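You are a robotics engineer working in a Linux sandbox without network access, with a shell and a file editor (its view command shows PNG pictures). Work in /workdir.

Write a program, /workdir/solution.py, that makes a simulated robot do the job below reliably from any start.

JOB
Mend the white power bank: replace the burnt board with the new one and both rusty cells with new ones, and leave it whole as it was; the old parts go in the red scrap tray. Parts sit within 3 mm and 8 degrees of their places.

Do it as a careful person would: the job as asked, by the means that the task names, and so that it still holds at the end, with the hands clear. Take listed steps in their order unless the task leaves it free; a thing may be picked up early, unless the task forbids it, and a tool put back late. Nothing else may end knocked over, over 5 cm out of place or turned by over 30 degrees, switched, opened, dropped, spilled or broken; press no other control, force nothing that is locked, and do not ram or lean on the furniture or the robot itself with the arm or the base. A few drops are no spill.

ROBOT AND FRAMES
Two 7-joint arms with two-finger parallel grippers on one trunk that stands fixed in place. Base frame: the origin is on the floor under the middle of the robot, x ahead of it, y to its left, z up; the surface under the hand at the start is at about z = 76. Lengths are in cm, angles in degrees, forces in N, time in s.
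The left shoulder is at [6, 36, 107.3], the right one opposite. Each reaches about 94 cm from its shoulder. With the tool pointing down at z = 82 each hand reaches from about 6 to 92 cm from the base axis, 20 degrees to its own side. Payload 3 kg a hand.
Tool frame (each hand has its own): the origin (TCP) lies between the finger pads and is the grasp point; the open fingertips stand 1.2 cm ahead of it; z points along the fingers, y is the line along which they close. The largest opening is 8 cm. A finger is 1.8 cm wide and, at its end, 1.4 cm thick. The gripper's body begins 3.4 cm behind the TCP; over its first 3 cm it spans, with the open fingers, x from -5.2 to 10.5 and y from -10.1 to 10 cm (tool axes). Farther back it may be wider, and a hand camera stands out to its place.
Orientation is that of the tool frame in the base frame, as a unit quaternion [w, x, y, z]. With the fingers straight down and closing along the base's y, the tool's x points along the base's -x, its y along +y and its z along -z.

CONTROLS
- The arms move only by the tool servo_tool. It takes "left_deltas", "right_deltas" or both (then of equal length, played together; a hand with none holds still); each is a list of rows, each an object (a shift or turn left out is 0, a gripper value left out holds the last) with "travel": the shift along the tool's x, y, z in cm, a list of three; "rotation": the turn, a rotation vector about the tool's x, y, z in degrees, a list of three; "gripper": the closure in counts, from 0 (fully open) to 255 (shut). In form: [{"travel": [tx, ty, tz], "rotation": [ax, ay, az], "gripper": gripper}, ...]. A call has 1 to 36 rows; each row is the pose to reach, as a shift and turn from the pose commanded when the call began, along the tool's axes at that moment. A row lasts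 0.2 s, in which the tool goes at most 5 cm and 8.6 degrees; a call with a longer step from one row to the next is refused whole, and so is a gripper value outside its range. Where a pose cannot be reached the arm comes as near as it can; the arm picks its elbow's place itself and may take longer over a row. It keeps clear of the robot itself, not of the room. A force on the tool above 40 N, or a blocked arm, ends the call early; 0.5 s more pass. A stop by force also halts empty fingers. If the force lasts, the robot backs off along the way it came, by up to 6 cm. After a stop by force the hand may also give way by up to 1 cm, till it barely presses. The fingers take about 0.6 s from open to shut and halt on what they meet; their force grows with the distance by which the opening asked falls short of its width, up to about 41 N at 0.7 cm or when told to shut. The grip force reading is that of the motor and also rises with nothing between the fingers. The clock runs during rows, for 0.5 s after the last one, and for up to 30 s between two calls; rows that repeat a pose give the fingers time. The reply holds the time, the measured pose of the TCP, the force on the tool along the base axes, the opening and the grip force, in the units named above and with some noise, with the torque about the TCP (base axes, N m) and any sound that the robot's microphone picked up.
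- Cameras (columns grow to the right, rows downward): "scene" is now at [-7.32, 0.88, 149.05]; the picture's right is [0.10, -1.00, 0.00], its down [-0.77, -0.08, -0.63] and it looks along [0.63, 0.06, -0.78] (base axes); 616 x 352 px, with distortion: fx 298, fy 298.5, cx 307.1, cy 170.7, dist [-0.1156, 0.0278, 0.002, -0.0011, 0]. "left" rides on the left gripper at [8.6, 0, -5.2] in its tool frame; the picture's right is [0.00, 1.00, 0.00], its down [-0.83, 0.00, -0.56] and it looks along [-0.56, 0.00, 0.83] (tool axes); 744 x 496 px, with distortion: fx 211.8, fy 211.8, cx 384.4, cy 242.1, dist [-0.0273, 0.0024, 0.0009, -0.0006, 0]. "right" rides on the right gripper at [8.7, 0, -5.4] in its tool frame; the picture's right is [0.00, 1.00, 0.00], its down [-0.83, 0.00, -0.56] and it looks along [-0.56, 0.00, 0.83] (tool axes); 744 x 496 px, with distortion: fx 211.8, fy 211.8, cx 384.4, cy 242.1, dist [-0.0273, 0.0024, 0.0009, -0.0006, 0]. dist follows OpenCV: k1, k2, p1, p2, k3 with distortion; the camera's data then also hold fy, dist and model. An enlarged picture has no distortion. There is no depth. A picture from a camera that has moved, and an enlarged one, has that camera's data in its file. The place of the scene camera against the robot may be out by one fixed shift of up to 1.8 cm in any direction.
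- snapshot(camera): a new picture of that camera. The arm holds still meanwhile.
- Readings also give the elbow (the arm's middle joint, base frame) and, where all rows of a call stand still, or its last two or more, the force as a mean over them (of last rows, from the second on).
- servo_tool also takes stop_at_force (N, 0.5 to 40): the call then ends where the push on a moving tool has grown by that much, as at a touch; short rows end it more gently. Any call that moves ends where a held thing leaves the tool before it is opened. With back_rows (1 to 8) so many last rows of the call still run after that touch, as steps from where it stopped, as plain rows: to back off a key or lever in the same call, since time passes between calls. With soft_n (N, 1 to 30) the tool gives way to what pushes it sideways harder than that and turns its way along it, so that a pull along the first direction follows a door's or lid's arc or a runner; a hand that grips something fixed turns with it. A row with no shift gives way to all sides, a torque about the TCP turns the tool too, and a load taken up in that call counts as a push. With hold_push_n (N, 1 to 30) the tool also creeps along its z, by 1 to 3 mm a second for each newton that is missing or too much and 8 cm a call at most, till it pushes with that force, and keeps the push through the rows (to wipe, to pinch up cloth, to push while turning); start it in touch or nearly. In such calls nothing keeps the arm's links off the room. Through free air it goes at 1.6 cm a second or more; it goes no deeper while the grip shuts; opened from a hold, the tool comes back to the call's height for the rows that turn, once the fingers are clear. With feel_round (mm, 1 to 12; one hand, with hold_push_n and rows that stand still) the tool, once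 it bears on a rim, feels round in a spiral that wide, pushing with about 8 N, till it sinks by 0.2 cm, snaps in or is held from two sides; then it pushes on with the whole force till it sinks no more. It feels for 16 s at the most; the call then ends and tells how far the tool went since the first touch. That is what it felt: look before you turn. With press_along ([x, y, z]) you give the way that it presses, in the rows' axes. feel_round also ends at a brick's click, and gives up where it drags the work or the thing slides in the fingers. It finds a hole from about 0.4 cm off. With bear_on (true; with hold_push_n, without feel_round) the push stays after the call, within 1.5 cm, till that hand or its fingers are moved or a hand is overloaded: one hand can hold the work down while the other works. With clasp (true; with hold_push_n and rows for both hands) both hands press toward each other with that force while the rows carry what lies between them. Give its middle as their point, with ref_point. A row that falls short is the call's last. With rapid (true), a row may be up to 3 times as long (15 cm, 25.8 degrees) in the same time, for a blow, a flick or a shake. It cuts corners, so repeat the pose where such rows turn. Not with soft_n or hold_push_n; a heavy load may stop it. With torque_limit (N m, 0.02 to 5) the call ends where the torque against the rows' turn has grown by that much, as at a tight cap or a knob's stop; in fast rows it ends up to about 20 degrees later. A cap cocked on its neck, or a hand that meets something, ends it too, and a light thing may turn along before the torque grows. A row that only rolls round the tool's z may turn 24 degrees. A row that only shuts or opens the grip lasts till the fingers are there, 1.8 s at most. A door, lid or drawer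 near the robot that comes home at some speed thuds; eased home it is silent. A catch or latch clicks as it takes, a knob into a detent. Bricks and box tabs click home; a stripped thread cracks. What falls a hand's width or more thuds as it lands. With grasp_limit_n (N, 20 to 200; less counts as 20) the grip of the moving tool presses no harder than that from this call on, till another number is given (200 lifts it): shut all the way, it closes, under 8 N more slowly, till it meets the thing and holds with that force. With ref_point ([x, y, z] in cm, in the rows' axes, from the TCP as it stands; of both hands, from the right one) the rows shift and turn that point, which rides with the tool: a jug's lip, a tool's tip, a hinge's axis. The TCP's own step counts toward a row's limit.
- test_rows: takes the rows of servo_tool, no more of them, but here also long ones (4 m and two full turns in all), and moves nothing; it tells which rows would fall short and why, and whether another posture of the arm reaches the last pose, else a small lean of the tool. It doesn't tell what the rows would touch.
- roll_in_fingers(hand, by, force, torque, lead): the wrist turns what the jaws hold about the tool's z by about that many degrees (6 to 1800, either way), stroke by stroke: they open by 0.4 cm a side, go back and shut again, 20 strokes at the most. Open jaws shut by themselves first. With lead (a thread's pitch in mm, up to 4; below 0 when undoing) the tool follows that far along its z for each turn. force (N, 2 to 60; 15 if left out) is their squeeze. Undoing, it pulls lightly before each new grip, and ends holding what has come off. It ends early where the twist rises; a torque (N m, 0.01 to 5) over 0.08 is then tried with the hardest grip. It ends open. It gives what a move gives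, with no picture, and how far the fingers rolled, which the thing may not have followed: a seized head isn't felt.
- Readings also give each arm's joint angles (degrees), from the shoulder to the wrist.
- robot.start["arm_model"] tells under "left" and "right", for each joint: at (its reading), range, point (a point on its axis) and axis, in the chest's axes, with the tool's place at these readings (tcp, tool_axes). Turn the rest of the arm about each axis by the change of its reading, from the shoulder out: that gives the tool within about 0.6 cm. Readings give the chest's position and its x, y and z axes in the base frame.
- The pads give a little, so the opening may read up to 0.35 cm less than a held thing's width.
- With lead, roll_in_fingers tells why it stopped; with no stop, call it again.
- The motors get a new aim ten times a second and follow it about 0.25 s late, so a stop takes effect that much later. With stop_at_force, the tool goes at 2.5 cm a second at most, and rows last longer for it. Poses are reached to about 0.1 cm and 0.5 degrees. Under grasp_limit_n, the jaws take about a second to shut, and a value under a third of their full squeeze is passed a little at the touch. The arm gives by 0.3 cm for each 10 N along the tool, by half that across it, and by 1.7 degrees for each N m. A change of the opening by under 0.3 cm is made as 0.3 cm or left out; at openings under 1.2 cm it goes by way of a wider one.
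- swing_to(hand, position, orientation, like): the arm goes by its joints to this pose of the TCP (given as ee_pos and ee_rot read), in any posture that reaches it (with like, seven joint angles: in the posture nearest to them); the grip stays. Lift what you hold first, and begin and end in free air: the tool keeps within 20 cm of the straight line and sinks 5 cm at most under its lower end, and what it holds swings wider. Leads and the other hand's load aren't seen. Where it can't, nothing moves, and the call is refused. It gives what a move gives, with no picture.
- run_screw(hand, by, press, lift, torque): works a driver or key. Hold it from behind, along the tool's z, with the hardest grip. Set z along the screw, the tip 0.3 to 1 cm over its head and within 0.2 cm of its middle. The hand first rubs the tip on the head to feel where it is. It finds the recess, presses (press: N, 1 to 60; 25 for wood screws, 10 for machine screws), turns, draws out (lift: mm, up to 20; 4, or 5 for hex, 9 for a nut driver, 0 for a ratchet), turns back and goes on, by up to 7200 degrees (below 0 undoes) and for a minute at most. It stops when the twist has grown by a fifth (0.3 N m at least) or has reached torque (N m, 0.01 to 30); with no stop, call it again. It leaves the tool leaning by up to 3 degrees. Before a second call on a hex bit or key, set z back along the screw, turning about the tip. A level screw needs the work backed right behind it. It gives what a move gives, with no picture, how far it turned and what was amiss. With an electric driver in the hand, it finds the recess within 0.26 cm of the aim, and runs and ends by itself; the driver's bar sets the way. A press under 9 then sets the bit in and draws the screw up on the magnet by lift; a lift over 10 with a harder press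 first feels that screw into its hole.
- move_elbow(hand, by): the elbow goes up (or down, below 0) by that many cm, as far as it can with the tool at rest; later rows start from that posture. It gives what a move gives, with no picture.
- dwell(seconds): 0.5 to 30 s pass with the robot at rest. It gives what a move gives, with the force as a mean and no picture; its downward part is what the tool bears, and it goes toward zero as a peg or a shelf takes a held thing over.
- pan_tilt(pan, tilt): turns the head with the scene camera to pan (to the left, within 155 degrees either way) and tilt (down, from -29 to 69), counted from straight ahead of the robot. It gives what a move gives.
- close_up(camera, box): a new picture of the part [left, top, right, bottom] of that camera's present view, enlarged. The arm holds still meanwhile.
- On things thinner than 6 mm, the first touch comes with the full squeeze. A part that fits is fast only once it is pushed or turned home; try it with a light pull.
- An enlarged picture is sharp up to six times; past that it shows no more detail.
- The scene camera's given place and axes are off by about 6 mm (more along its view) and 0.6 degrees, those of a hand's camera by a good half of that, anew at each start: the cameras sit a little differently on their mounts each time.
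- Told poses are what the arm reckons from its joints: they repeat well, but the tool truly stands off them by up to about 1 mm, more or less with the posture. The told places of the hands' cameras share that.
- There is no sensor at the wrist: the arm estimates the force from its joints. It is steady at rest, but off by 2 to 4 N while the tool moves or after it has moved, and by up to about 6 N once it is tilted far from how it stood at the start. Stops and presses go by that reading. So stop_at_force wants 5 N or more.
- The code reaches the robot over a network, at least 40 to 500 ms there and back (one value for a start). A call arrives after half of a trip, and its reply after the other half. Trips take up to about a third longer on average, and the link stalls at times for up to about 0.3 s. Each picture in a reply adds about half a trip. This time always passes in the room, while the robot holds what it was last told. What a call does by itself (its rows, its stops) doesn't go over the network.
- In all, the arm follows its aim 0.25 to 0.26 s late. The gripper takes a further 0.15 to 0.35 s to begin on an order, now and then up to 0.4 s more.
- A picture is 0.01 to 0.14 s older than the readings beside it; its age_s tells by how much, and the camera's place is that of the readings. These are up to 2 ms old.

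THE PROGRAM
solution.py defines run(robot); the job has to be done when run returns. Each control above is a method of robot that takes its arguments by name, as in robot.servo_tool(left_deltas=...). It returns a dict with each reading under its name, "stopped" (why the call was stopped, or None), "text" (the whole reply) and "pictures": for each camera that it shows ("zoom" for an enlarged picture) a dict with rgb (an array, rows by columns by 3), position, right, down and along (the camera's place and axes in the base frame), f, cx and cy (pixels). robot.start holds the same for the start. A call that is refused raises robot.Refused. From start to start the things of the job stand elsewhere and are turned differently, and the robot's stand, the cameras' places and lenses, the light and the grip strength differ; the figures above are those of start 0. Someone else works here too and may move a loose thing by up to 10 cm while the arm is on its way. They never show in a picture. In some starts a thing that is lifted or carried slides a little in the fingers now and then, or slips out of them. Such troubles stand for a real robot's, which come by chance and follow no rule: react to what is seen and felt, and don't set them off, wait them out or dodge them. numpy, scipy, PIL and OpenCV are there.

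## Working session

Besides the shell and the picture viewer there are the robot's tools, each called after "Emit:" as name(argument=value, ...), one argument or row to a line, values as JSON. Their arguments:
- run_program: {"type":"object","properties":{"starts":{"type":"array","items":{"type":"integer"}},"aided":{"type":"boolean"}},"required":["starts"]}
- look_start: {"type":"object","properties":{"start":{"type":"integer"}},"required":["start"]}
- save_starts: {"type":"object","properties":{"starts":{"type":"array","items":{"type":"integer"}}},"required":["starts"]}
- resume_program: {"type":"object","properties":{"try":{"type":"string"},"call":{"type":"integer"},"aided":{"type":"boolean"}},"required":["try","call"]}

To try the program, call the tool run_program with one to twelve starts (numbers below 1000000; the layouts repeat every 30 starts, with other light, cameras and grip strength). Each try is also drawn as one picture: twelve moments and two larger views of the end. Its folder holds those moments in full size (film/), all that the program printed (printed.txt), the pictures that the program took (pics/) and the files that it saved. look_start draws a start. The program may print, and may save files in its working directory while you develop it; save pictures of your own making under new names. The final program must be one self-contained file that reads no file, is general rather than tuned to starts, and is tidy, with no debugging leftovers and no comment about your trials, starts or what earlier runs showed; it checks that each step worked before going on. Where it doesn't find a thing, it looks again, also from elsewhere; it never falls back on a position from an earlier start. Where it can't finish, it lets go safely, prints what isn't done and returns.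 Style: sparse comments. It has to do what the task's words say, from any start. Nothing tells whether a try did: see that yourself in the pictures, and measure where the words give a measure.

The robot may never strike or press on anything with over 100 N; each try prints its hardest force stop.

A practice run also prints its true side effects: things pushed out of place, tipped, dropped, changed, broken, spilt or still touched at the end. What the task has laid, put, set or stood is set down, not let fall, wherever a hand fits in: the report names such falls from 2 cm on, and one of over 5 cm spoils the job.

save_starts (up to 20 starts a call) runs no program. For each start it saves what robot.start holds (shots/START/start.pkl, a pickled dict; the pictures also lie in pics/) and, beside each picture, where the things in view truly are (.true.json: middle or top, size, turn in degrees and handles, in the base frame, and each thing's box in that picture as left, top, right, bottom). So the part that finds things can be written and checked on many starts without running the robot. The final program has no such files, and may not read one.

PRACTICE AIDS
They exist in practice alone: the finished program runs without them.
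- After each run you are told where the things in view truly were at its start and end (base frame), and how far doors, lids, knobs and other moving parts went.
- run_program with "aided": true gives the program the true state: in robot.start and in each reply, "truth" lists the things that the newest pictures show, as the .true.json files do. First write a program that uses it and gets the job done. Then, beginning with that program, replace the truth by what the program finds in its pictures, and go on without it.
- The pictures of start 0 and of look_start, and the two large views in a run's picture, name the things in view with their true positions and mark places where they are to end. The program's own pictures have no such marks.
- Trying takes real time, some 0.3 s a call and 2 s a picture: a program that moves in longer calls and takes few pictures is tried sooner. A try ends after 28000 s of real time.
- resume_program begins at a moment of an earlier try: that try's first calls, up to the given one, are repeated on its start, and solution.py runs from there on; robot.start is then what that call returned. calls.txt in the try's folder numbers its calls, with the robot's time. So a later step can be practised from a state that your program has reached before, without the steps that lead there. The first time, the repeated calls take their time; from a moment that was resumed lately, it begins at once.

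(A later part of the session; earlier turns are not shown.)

Emit:
run_program(
  starts=[1050,1051,1052,1053,1054,1055,1056,1057],
)

```text
start 1050: the program ran to its end; ended at 669 s after 347 calls; force stops 0; side effects: none; picture: runs/034_start1050/film.png
truly, at the start (base frame, cm): green cell middle [43.5, 3.8, 79.2], turned 163.0 degrees; green cell middle [43.0, -9.4, 79.2], turned -148.0 degrees; new board middle [63.1, -18.4, 78.0], turned 95.0 degrees; white outer shell middle [55.0, 6.0, 83.5], turned -90.0 degrees; burnt board middle [55.0, 6.0, 86.4], turned -90.0 degrees; scrap top [55.0, 24.5, 76.4], turned -90.0 degrees; alcohol dish middle [74.0, -18.0, 84.4], slid to -0.0 (shut 0.0, open 0.7); new parts stand middle [59.9, -13.0, 76.7], turned -96.0 degrees; warming plate dial middle [73.0, 30.8, 79.1], turned to -90.0 degrees (shut -90.0, open 90.0); red scrap tray middle [55.0, 24.5, 77.2], turned -90.0 degrees; alcohol dispenser middle [74.0, -18.0, 79.7], turned 90.0 degrees; warming plate key middle [73.6, 25.2, 79.3], slid to -0.0 (shut 0.0, open 0.2); ultraviolet lamp box key middle [73.7, 53.0, 77.9], slid to -0.0 (shut 0.0, open 0.2); blue bench vice middle [55.9, 6.0, 78.0], turned -90.0 degrees; warming plate middle [80.3, 33.0, 79.7], turned -90.0 degrees; glue tin lid middle [74.0, -8.0, 77.7], turned 90.0 degrees
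truly, at the end (base frame, cm): green cell middle [55.0, 9.2, 82.0], turned 112.0 degrees; green cell middle [55.0, 5.0, 82.0], turned -164.0 degrees; orange cell spacer middle [55.0, 6.0, 85.6], turned -90.0 degrees; new board middle [55.1, 6.0, 86.4], turned -90.0 degrees; white outer shell middle [55.0, 6.0, 83.5], turned -90.0 degrees; burnt board middle [54.9, 26.6, 77.0], turned 0.0 degrees; rusty cell middle [54.5, 29.5, 77.3], turned 90.0 degrees; rusty cell middle [55.6, 20.1, 77.3], turned -105.0 degrees; scrap top [55.0, 24.6, 76.4], turned -90.0 degrees; red scrap tray middle [55.0, 24.6, 77.2], turned -90.0 degrees; ultraviolet lamp box key middle [73.7, 53.0, 77.9], slid to -0.0 (shut 0.0, open 0.2)
truly, parts that move: alcohol dish slides from 0 (shut) to 7 (open) mm: -0 at the start, -0 to -0 on the way, -0 at the end; warming plate dial turns from -90 (shut) to 90 (open) degrees: -90 at the start, -90 to -90 on the way, -90 at the end; warming plate key slides from 0 (shut) to 2 (open) mm: -0 at the start, -0 to -0 on the way, -0 at the end; ultraviolet lamp box key slides from 0 (shut) to 2 (open) mm: -0 at the start, -0 to -0 on the way, -0 at the end; screen cleaner spray trigger turns from 0 (shut) to 20 (open) degrees: -0 at the start, -0 to -0 on the way, -0 at the end; cell charger key slides from 0 (shut) to 2 (open) mm: -0 at the start, -0 to -0 on the way, -0 at the end; ultraviolet box lid turns from 0 (shut) to 100 (open) degrees: -0 at the start, -0 to -0 on the way, -0 at the end
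The power bank is mended and the old parts are in the scrap tray.

start 1051: the program ran to its end; ended at 647 s after 346 calls; force stops 0; side effects: none; picture: runs/034_start1051/film.png
truly, at the start (base frame, cm): green cell middle [37.0, -19.6, 79.2], turned -151.0 degrees; green cell middle [60.7, -10.4, 79.2], turned 21.0 degrees; new board middle [45.2, -22.9, 77.5], turned -137.0 degrees; white outer shell middle [50.0, 6.0, 83.5], turned -90.0 degrees; burnt board middle [50.0, 6.0, 86.4], turned -90.0 degrees; scrap top [50.0, 24.5, 76.4], turned -90.0 degrees; alcohol dish middle [69.0, -18.0, 84.4], slid to -0.0 (shut 0.0, open 0.7); new parts stand middle [47.4, -14.5, 76.7], turned -91.0 degrees; alcohol dispenser middle [69.0, -18.0, 79.7], turned 90.0 degrees; red scrap tray middle [50.0, 24.5, 77.2], turned -90.0 degrees; glue tin lid middle [69.0, -8.0, 77.7], turned 90.0 degrees; tin of ultraviolet glue middle [69.0, -8.0, 77.0], turned 90.0 degrees; tool pot middle [69.5, 1.2, 80.9], turned 90.0 degrees; warming plate dial middle [68.0, 30.8, 79.1], turned to -90.0 degrees (shut -90.0, open 90.0); warming plate key middle [68.6, 25.2, 79.3], slid to -0.0 (shut 0.0, open 0.2); blue bench vice middle [50.9, 6.0, 78.0], turned -90.0 degrees
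truly, at the end (base frame, cm): green cell middle [50.0, 5.0, 82.0], turned -170.0 degrees; green cell middle [50.0, 9.1, 82.0], turned 20.0 degrees; orange cell spacer middle [50.0, 6.0, 85.6], turned -90.0 degrees; new board middle [50.0, 6.0, 86.4], turned -90.0 degrees; white outer shell middle [50.0, 6.0, 83.5], turned -90.0 degrees; burnt board middle [50.1, 22.0, 77.0], turned -1.0 degrees; rusty cell middle [49.5, 28.6, 77.3], turned -106.0 degrees; rusty cell middle [49.5, 19.4, 77.3], turned -85.0 degrees; scrap top [50.1, 23.9, 76.4], turned -90.0 degrees; red scrap tray middle [50.1, 23.9, 77.2], turned -90.0 degrees; ultraviolet lamp box key middle [68.7, 53.0, 77.9], slid to -0.0 (shut 0.0, open 0.2); warming plate dial middle [68.0, 30.8, 79.1], turned to -90.0 degrees (shut -90.0, open 90.0); ultraviolet box lid middle [75.1, 60.0, 82.1], turned to -0.0 degrees (shut 0.0, open 100.0); blue back cover middle [71.5, -40.1, 76.1], turned -2.0 degrees; warming plate key middle [68.6, 25.2, 79.3], slid to -0.0 (shut 0.0, open 0.2)
truly, parts that move: alcohol dish slides from 0 (shut) to 7 (open) mm: -0 at the start, -0 to -0 on the way, -0 at the end; warming plate dial turns from -90 (shut) to 90 (open) degrees: -90 at the start, -90 to -90 on the way, -90 at the end; warming plate key slides from 0 (shut) to 2 (open) mm: -0 at the start, -0 to -0 on the way, -0 at the end; screen cleaner spray trigger turns from 0 (shut) to 20 (open) degrees: -0 at the start, -0 to -0 on the way, -0 at the end; ultraviolet lamp box key slides from 0 (shut) to 2 (open) mm: -0 at the start, -0 to -0 on the way, -0 at the end; ultraviolet box lid turns from 0 (shut) to 100 (open) degrees: -0 at the start, -0 to -0 on the way, -0 at the end; cell charger key slides from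 0 (shut) to 2 (open) mm: -0 at the start, -0 to -0 on the way, -0 at the end
The power bank is mended and the old parts are in the scrap tray.

start 1052: the program ran to its end; ended at 876 s after 442 calls; force stops 0; side effects: none; picture: runs/034_start1052/film.png
truly, at the start (base frame, cm): green cell middle [43.6, -19.8, 79.2], turned 134.0 degrees; green cell middle [52.0, -27.6, 79.6], turned 114.0 degrees; new board middle [44.4, -7.4, 76.6], turned 35.0 degrees; white outer shell middle [55.0, -4.0, 83.5], turned -90.0 degrees; burnt board middle [55.0, -4.0, 86.4], turned -90.0 degrees; scrap top [55.0, 14.5, 76.4], turned -90.0 degrees; warming plate dial middle [73.0, 20.8, 79.1], turned to -90.0 degrees (shut -90.0, open 90.0); red scrap tray middle [55.0, 14.5, 77.2], turned -90.0 degrees; warming plate key middle [73.6, 15.2, 79.3], slid to -0.0 (shut 0.0, open 0.2); new parts stand middle [56.0, -23.5, 76.7], turned -120.0 degrees; warming plate middle [80.3, 23.0, 79.7], turned -90.0 degrees; alcohol dish middle [74.0, -28.0, 84.4], slid to -0.0 (shut 0.0, open 0.7); ultraviolet lamp box key middle [73.7, 43.0, 77.9], slid to -0.0 (shut 0.0, open 0.2); alcohol dispenser middle [74.0, -28.0, 79.7], turned 90.0 degrees; blue bench vice middle [55.9, -4.0, 78.0], turned -90.0 degrees; ultraviolet box lid middle [80.1, 50.0, 82.1], turned to -0.0 degrees (shut 0.0, open 100.0)
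truly, at the end (base frame, cm): green cell middle [55.0, -0.8, 82.0], turned 123.0 degrees; green cell middle [55.0, -5.0, 82.0], turned 20.0 degrees; orange cell spacer middle [55.0, -4.0, 85.6], turned -90.0 degrees; new board middle [55.1, -4.1, 86.4], turned -90.0 degrees; white outer shell middle [55.0, -4.0, 83.5], turned -90.0 degrees; burnt board middle [55.0, 16.8, 77.0], turned 0.0 degrees; rusty cell middle [54.8, 10.2, 77.3], turned -105.0 degrees; rusty cell middle [54.3, 19.1, 77.3], turned 88.0 degrees; scrap top [55.0, 14.7, 76.4], turned -90.0 degrees; new parts stand middle [56.0, -23.6, 76.7], turned -120.0 degrees; ultraviolet lamp box key middle [73.7, 43.0, 77.9], slid to -0.0 (shut 0.0, open 0.2); alcohol dish middle [74.0, -28.0, 84.4], slid to -0.0 (shut 0.0, open 0.7)
truly, parts that move: warming plate dial turns from -90 (shut) to 90 (open) degrees: -90 at the start, -90 to -90 on the way, -90 at the end; warming plate key slides from 0 (shut) to 2 (open) mm: -0 at the start, -0 to -0 on the way, -0 at the end; alcohol dish slides from 0 (shut) to 7 (open) mm: -0 at the start, -0 to -0 on the way, -0 at the end; ultraviolet lamp box key slides from 0 (shut) to 2 (open) mm: -0 at the start, -0 to -0 on the way, -0 at the end; ultraviolet box lid turns from 0 (shut) to 100 (open) degrees: -0 at the start, -0 to -0 on the way, -0 at the end; screen cleaner spray trigger turns from 0 (shut) to 20 (open) degrees: -0 at the start, -0 to -0 on the way, -0 at the end; cell charger key slides from 0 (shut) to 2 (open) mm: -0 at the start, -0 to -0 on the way, -0 at the end
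The power bank is mended and the old parts are in the scrap tray.

start 1053: the program ran to its end; ended at 675 s after 348 calls; force stops 0; side effects: none; picture: runs/034_start1053/film.png
truly, at the start (base frame, cm): green cell middle [61.8, -6.0, 79.2], turned 63.0 degrees; green cell middle [61.7, -0.9, 79.2], turned -90.0 degrees; new board middle [38.6, -15.9, 76.6], turned 115.0 degrees; white outer shell middle [50.0, 1.0, 83.5], turned -90.0 degrees; burnt board middle [50.0, 1.0, 86.4], turned -90.0 degrees; scrap top [50.0, 19.5, 76.4], turned -90.0 degrees; alcohol dish middle [69.0, -23.0, 84.4], slid to -0.0 (shut 0.0, open 0.7); new parts stand middle [49.6, -17.5, 76.7], turned -90.0 degrees; red scrap tray middle [50.0, 19.5, 77.2], turned -90.0 degrees; alcohol dispenser middle [69.0, -23.0, 79.7], turned 90.0 degrees; warming plate dial middle [68.0, 25.8, 79.1], turned to -90.0 degrees (shut -90.0, open 90.0); glue tin lid middle [69.0, -13.0, 77.7], turned 90.0 degrees; warming plate key middle [68.6, 20.2, 79.3], slid to -0.0 (shut 0.0, open 0.2); tin of ultraviolet glue middle [69.0, -13.0, 77.0], turned 90.0 degrees; blue bench vice middle [50.9, 1.0, 78.0], turned -90.0 degrees; tool pot middle [69.5, -3.8, 80.9], turned 90.0 degrees
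truly, at the end (base frame, cm): green cell middle [50.0, 4.2, 82.0], turned 112.0 degrees; green cell middle [50.0, -0.1, 82.0], turned -151.0 degrees; orange cell spacer middle [50.1, 1.0, 85.6], turned -90.0 degrees; new board middle [50.1, 1.0, 86.4], turned -90.0 degrees; white outer shell middle [50.0, 1.0, 83.5], turned -90.0 degrees; burnt board middle [50.0, 17.1, 77.0], turned 0.0 degrees; rusty cell middle [50.5, 23.8, 77.3], turned -75.0 degrees; rusty cell middle [50.5, 14.5, 77.3], turned -94.0 degrees; scrap top [49.9, 19.2, 76.4], turned -90.0 degrees; ultraviolet lamp box key middle [68.7, 48.0, 77.9], slid to -0.0 (shut 0.0, open 0.2); ultraviolet box lid middle [75.1, 55.0, 82.1], turned to -0.0 degrees (shut 0.0, open 100.0); red scrap tray middle [49.9, 19.2, 77.2], turned -90.0 degrees; blue back cover middle [71.5, -45.1, 76.1], turned -2.0 degrees; alcohol dish middle [69.0, -23.0, 84.4], slid to -0.0 (shut 0.0, open 0.7); new parts stand middle [49.6, -17.5, 76.7], turned -90.0 degrees; warming plate dial middle [68.0, 25.8, 79.1], turned to -90.0 degrees (shut -90.0, open 90.0)
truly, parts that move: alcohol dish slides from 0 (shut) to 7 (open) mm: -0 at the start, -0 to -0 on the way, -0 at the end; warming plate dial turns from -90 (shut) to 90 (open) degrees: -90 at the start, -90 to -90 on the way, -90 at the end; warming plate key slides from 0 (shut) to 2 (open) mm: -0 at the start, -0 to -0 on the way, -0 at the end; ultraviolet lamp box key slides from 0 (shut) to 2 (open) mm: -0 at the start, -0 to -0 on the way, -0 at the end; screen cleaner spray trigger turns from 0 (shut) to 20 (open) degrees: -0 at the start, -0 to -0 on the way, -0 at the end; ultraviolet box lid turns from 0 (shut) to 100 (open) degrees: -0 at the start, -0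 to -0 on the way, -0 at the end; cell charger key slides from 0 (shut) to 2 (open) mm: -0 at the start, -0 to -0 on the way, -0 at the end
The power bank is mended and the old parts are in the scrap tray.

start 1054: the program ran to its end; ended at 692 s after 316 calls; force stops 0; side effects: none; picture: runs/034_start1054/film.png
truly, at the start (base frame, cm): green cell middle [71.9, 6.9, 79.2], turned 153.0 degrees; green cell middle [48.6, 5.1, 79.2], turned 30.0 degrees; new board middle [65.1, -20.2, 77.5], turned 177.0 degrees; white outer shell middle [60.0, 1.0, 83.5], turned -90.0 degrees; burnt board middle [60.0, 1.0, 86.4], turned -90.0 degrees; scrap top [60.0, 19.5, 76.4], turned -90.0 degrees; red scrap tray middle [60.0, 19.5, 77.2], turned -90.0 degrees; new parts stand middle [58.3, -17.3, 76.7], turned -97.0 degrees; warming plate dial middle [78.0, 25.8, 79.1], turned to -90.0 degrees (shut -90.0, open 90.0); blue bench vice middle [60.9, 1.0, 78.0], turned -90.0 degrees; warming plate key middle [78.6, 20.2, 79.3], slid to -0.0 (shut 0.0, open 0.2); alcohol dish middle [79.0, -23.0, 84.4], slid to -0.0 (shut 0.0, open 0.7); warming plate middle [85.3, 28.0, 79.7], turned -90.0 degrees; alcohol dispenser middle [79.0, -23.0, 79.7], turned 90.0 degrees; glue tin lid middle [79.0, -13.0, 77.7], turned 90.0 degrees
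truly, at the end (base frame, cm): green cell middle [59.9, 4.3, 82.0], turned 151.0 degrees; green cell middle [59.9, 0.1, 82.0], turned 11.0 degrees; orange cell spacer middle [59.9, 1.1, 85.6], turned -90.0 degrees; new board middle [59.9, 1.1, 86.4], turned -90.0 degrees; white outer shell middle [59.9, 1.1, 83.5], turned -90.0 degrees; burnt board middle [60.0, 21.6, 77.0], turned 0.0 degrees; rusty cell middle [59.5, 24.3, 77.3], turned 90.0 degrees; rusty cell middle [60.9, 15.1, 77.3], turned -105.0 degrees; scrap top [60.0, 19.6, 76.4], turned -90.0 degrees
truly, parts that move: warming plate dial turns from -90 (shut) to 90 (open) degrees: -90 at the start, -90 to -90 on the way, -90 at the end; warming plate key slides from 0 (shut) to 2 (open) mm: -0 at the start, -0 to -0 on the way, -0 at the end; alcohol dish slides from 0 (shut) to 7 (open) mm: -0 at the start, -0 to -0 on the way, -0 at the end; screen cleaner spray trigger turns from 0 (shut) to 20 (open) degrees: -0 at the start, -0 to -0 on the way, -0 at the end; cell charger key slides from 0 (shut) to 2 (open) mm: -0 at the start, -0 to -0 on the way, -0 at the end; ultraviolet lamp box key slides from 0 (shut) to 2 (open) mm: -0 at the start, -0 to -0 on the way, -0 at the end; ultraviolet box lid turns from 0 (shut) to 100 (open) degrees: -0 at the start, -0 to -0 on the way, -0 at the end
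The power bank is mended and the old parts are in the scrap tray.

start 1055: the program ran to its end; ended at 542 s after 319 calls; force stops 0; side effects: none; picture: runs/034_start1055/film.png
truly, at the start (base frame, cm): green cell middle [63.6, -19.8, 79.2], turned -117.0 degrees; green cell middle [42.3, -18.4, 79.2], turned 54.0 degrees; new board middle [54.1, -12.6, 77.9], turned -152.0 degrees; white outer shell middle [55.0, 1.0, 83.5], turned -90.0 degrees; burnt board middle [55.0, 1.0, 86.4], turned -90.0 degrees; scrap top [55.0, 19.5, 76.4], turned -90.0 degrees; alcohol dish middle [74.0, -23.0, 84.4], slid to -0.0 (shut 0.0, open 0.7); alcohol dispenser middle [74.0, -23.0, 79.7], turned 90.0 degrees; new parts stand middle [53.8, -18.9, 76.7], turned -96.0 degrees; glue tin lid middle [74.0, -13.0, 77.7], turned 90.0 degrees; tin of ultraviolet glue middle [74.0, -13.0, 77.0], turned 90.0 degrees; red scrap tray middle [55.0, 19.5, 77.2], turned -90.0 degrees; tool pot middle [74.5, -3.8, 80.9], turned 90.0 degrees; screen cleaner spray trigger middle [88.6, -2.5, 94.0], turned to -0.0 degrees (shut 0.0, open 20.0); glue brush middle [82.0, -17.1, 76.6], turned 96.0 degrees; screen cleaner spray middle [85.5, -2.5, 87.2], turned -180.0 degrees
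truly, at the end (base frame, cm): green cell middle [55.1, 0.0, 82.0], turned -150.0 degrees; green cell middle [55.0, 4.2, 82.0], turned 47.0 degrees; orange cell spacer middle [55.0, 1.0, 85.6], turned -90.0 degrees; new board middle [55.0, 1.0, 86.4], turned -90.0 degrees; white outer shell middle [55.0, 1.0, 83.5], turned -90.0 degrees; burnt board middle [55.0, 21.8, 77.0], turned 0.0 degrees; rusty cell middle [54.3, 15.3, 77.3], turned 76.0 degrees; rusty cell middle [54.3, 24.0, 77.3], turned 88.0 degrees; scrap top [55.1, 19.8, 76.4], turned -90.0 degrees; ultraviolet lamp box key middle [73.7, 48.0, 77.9], slid to -0.0 (shut 0.0, open 0.2); red scrap tray middle [55.1, 19.8, 77.2], turned -90.0 degrees; new parts stand middle [53.8, -18.9, 76.7], turned -96.0 degrees
truly, parts that move: alcohol dish slides from 0 (shut) to 7 (open) mm: -0 at the start, -0 to -0 on the way, -0 at the end; screen cleaner spray trigger turns from 0 (shut) to 20 (open) degrees: -0 at the start, -0 to -0 on the way, -0 at the end; ultraviolet lamp box key slides from 0 (shut) to 2 (open) mm: -0 at the start, -0 to -0 on the way, -0 at the end; cell charger key slides from 0 (shut) to 2 (open) mm: -0 at the start, -0 to -0 on the way, -0 at the end; warming plate key slides from 0 (shut) to 2 (open) mm: -0 at the start, -0 to -0 on the way, -0 at the end; warming plate dial turns from -90 (shut) to 90 (open) degrees: -90 at the start, -90 to -90 on the way, -90 at the end; ultraviolet box lid turns from 0 (shut) to 100 (open) degrees: -0 at the start, -0 to -0 on the way, -0 at the end
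The power bank is mended and the old parts are in the scrap tray.

start 1056: the program ran to its end; ended at 635 s after 334 calls; force stops 0; side effects: none; picture: runs/034_start1056/film.png
truly, at the start (base frame, cm): green cell middle [46.9, -12.7, 79.2], turned 64.0 degrees; green cell middle [72.5, 0.9, 79.2], turned -143.0 degrees; new board middle [70.0, -14.9, 76.6], turned -178.0 degrees; white outer shell middle [60.0, -4.0, 83.5], turned -90.0 degrees; burnt board middle [60.0, -4.0, 86.4], turned -90.0 degrees; scrap top [60.0, 14.5, 76.4], turned -90.0 degrees; red scrap tray middle [60.0, 14.5, 77.2], turned -90.0 degrees; alcohol dish middle [79.0, -28.0, 84.4], slid to -0.0 (shut 0.0, open 0.7); warming plate dial middle [78.0, 20.8, 79.1], turned to -90.0 degrees (shut -90.0, open 90.0); new parts stand middle [59.6, -22.5, 76.7], turned -90.0 degrees; warming plate key middle [78.6, 15.2, 79.3], slid to -0.0 (shut 0.0, open 0.2); alcohol dispenser middle [79.0, -28.0, 79.7], turned 90.0 degrees; warming plate middle [85.3, 23.0, 79.7], turned -90.0 degrees; blue bench vice middle [60.9, -4.0, 78.0], turned -90.0 degrees; glue tin lid middle [79.0, -18.0, 77.7], turned 90.0 degrees; ultraviolet lamp box key middle [78.7, 43.0, 77.9], slid to -0.0 (shut 0.0, open 0.2)
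truly, at the end (base frame, cm): green cell middle [60.0, -5.1, 82.0], turned 72.0 degrees; green cell middle [60.0, -0.8, 82.0], turned 172.0 degrees; orange cell spacer middle [60.0, -4.0, 85.6], turned -90.0 degrees; new board middle [60.1, -4.0, 86.4], turned -90.0 degrees; white outer shell middle [60.0, -4.0, 83.5], turned -90.0 degrees; burnt board middle [60.0, 17.0, 77.0], turned -1.0 degrees; rusty cell middle [60.5, 19.8, 77.3], turned -87.0 degrees; rusty cell middle [59.7, 9.7, 77.3], turned 90.0 degrees; scrap top [60.0, 14.9, 76.4], turned -90.0 degrees; new parts stand middle [59.6, -22.5, 76.7], turned -90.0 degrees
truly, parts that move: alcohol dish slides from 0 (shut) to 7 (open) mm: -0 at the start, -0 to -0 on the way, -0 at the end; warming plate dial turns from -90 (shut) to 90 (open) degrees: -90 at the start, -90 to -90 on the way, -90 at the end; warming plate key slides from 0 (shut) to 2 (open) mm: -0 at the start, -0 to -0 on the way, -0 at the end; ultraviolet lamp box key slides from 0 (shut) to 2 (open) mm: -0 at the start, -0 to -0 on the way, -0 at the end; cell charger key slides from 0 (shut) to 2 (open) mm: -0 at the start, -0 to -0 on the way, -0 at the end; screen cleaner spray trigger turns from 0 (shut) to 20 (open) degrees: -0 at the start, -0 to -0 on the way, -0 at the end; ultraviolet box lid turns from 0 (shut) to 100 (open) degrees: -0 at the start, -0 to -0 on the way, -0 at the end
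The power bank is mended and the old parts are in the scrap tray.

start 1057: the program ran to its end; ended at 634 s after 346 calls; force stops 0; side effects: none; picture: runs/034_start1057/film.png
truly, at the start (base frame, cm): green cell middle [73.0, -12.0, 79.2], turned -125.0 degrees; green cell middle [75.6, 3.2, 79.2], turned -127.0 degrees; new board middle [55.9, 2.7, 76.6], turned 93.0 degrees; white outer shell middle [65.0, 6.0, 83.5], turned -90.0 degrees; burnt board middle [65.0, 6.0, 86.4], turned -90.0 degrees; scrap top [65.0, 24.5, 76.4], turned -90.0 degrees; red scrap tray middle [65.0, 24.5, 77.2], turned -90.0 degrees; new parts stand middle [64.6, -12.5, 76.7], turned -90.0 degrees; alcohol dish middle [84.0, -18.0, 84.4], slid to -0.0 (shut 0.0, open 0.7); warming plate dial middle [83.0, 30.8, 79.1], turned to -90.0 degrees (shut -90.0, open 90.0); blue bench vice middle [65.9, 6.0, 78.0], turned -90.0 degrees; warming plate key middle [83.6, 25.2, 79.3], slid to -0.0 (shut 0.0, open 0.2); alcohol dispenser middle [84.0, -18.0, 79.7], turned 90.0 degrees
truly, at the end (base frame, cm): green cell middle [65.0, 4.9, 82.0], turned -131.0 degrees; green cell middle [65.0, 9.2, 82.0], turned 171.0 degrees; orange cell spacer middle [65.0, 6.0, 85.6], turned -90.0 degrees; new board middle [65.1, 6.0, 86.4], turned -90.0 degrees; white outer shell middle [65.0, 6.0, 83.5], turned -90.0 degrees; burnt board middle [65.0, 26.6, 77.0], turned 0.0 degrees; rusty cell middle [65.5, 29.4, 77.3], turned -90.0 degrees; rusty cell middle [64.9, 20.1, 77.3], turned -105.0 degrees; scrap top [65.0, 24.5, 76.4], turned -90.0 degrees; red scrap tray middle [65.0, 24.5, 77.2], turned -90.0 degrees
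truly, parts that move: alcohol dish slides from 0 (shut) to 7 (open) mm: -0 at the start, -0 to -0 on the way, -0 at the end; warming plate dial turns from -90 (shut) to 90 (open) degrees: -90 at the start, -90 to -90 on the way, -90 at the end; warming plate key slides from 0 (shut) to 2 (open) mm: -0 at the start, -0 to -0 on the way, -0 at the end; screen cleaner spray trigger turns from 0 (shut) to 20 (open) degrees: -0 at the start, -0 to -0 on the way, -0 at the end; cell charger key slides from 0 (shut) to 2 (open) mm: -0 at the start, -0 to -0 on the way, -0 at the end; ultraviolet lamp box key slides from 0 (shut) to 2 (open) mm: -0 at the start, -0 to -0 on the way, -0 at the end; ultraviolet box lid turns from 0 (shut) to 100 (open) degrees: -0 at the start, -0 to -0 on the way, -0 at the end
The power bank is mended and the old parts are in the scrap tray.
```

```bash
cd /workdir && python tools/sm.py 034 | grep -v " fit[0-9]"
```

```text
== 034_start1050 last step 14 [347 669s] END [137.3 51.4 127.9 154.7 132. 95.3 134.4] snap
  s7 @144 swung left [-137.3, 51.4, 127.9, 145.8, -39.9, 75.8, 15.7] -> [-7.4, -30.2, -10.4, 148.3, -5.7, 61.5, -13.9] None
  s11 @253 plan new board right (([-0. , -1.6, 0. , -90. ]), 4.65, 0) [63.16 -18.44 79.01 0.14 0.12 5.24]
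  s11 @281 plan new board right (([-0. , -1.6, 0. , 0. ]), 0.24, 0.0) [43.05 -6.06 77.6 0.1 0.58 89.61]
== 034_start1051 last step 14 [346 647s] END [ 45.9 52. 76.4 150.9 46.6 78.9 105.2] snap
  s11 @258 plan new board left (([-1.7, -1.6, 0. , 0. ]), 0.5, 0) [43.82 -24.02 78.06 0.54 -12.49 -137.53]
  s11 @281 plan new board left (([-0. , -1.6, 0. , 0. ]), 0.24, 0.0) [54.01 42.19 77.57 -0.07 1.39 -90. ]
== 034_start1052 last step 14 [442 876s] END [138. 65.7 127.8 154.3 132.7 95.4 118.5] snap
  s7 @138 swung left [-138.0, 50.7, 127.8, 145.7, -39.3, 75.0, 14.5] -> [-7.5, -30.0, -10.1, 148.1, -5.8, 61.9, -13.7] None
  s9 @201 servo_tool {} STOP: stopped in row 5 (right hand): the held thing left the tool; the commanded pose is now the measured one ['heard: thud'] [54.41, -9.48, 93.12] F [1.2, 1.3, 1.1] w 0.0
  s9 @202 LOST new cell in hover line 1314
  s9 @202 RECOVER new cell loose
  s9 @230 find CELL 1.25 (([51.36, -13.59, 77.05]), 'h87 l89')
  s9 @236 button_up False [-15.77 -0.08 -5.66]
  s9 @236 plan new cell right None None
  s9 @236 plan new cell right None None
  s9 @240 plan new cell left (([-0. , -4.7, -60. , 0. ]), 1.75, 0) [50.44 -14.54 77.53 20.11 -20.19 -135.12]
  s9 @262 plan new cell left None None
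  s9 @264 plan new cell left (([-0. , -5.7, -45. , 0. ]), 1.75, 0.0) [42.53 -22.17 77.55 0.16 -45.47 -179.8 ]
  s9 @288 plan new cell left (([-0., -5., 0., 0.]), 1.75, 0.0) [42.96 -23.99 81.07 0.02 0.02 -74.75]
  s9 @300 hold False [-0. -0.01 1.45 0.62 -0.5 0.02] w 1.71
  s9 @313 swung left [-131.9, 56.6, 125.1, 144.6, -44.0, 80.2, 19.4] -> [-7.5, -30.2, -10.1, 148.2, -6.0, 61.8, -13.3] None
  s9 @315 plan new cell left (([-0., -5., 0., 0.]), 1.75, 0.0) [43.02 -23.96 80.99 0.09 0.05 -75.14]
== 034_start1053 last step 14 [348 675s] END [ 63. 46.8 39.2 159.4 60.1 81.2 148.2] snap
  s11 @259 plan new board right (([-0. , -1.6, 0. , 0. ]), 0.24, 0.0) [38.62 -15.85 77.59 -0.49 1.72 115.5 ]
  s11 @281 plan new board right (([-0. , -1.6, -0. , -180. ]), 0.24, 0.0) [48.08 -32.92 77.57 -1.17 0.68 149.94]
== 034_start1054 last step 14 [316 692s] END [ 51.9 58.8 65.3 148.9 50.7 87.4 96.1] snap

== 034_start1055 last step 14 [319 542s] END [124. 67.1 121.5 154.7 142. 88.3 108.1] snap
  s7 @139 swung left [-124.0, 67.1, 121.5, 143.5, -51.7, 88.3, 25.4] -> [-7.4, -30.1, -10.3, 148.2, -5.9, 61.8, -13.4] None
  s11 @262 servo_tool {'stop_at_force': 7} STOP: touch row 3 [] [53.69, -12.59, 78.61] F [0.5, 0.4, 1.5] w 1.54
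== 034_start1056 last step 14 [334 634s] END [ 49.8 57.7 64.3 148.9 68.2 79. 105.5] snap

== 034_start1057 last step 14 [346 634s] END [128.2 60.8 123.2 148.4 137.9 83.6 150.7] snap
  s8 @155 swung left [-128.2, 60.8, 123.2, 144.1, -47.3, 83.6, 22.1] -> [-7.2, -30.1, -10.6, 148.2, -5.9, 61.9, -13.7] None
  s11 @257 plan new board left (([-0. , -1.6, 0. , -90. ]), 4.65, 0) [55.85 2.76 77.54 0.09 0.02 3.33]
  s11 @282 plan new board left (([-0. , -1.6, -0. , -180. ]), 0.24, 0.0) [54.93 42.13 77.53 -0.39 0.42 -59.94]
```

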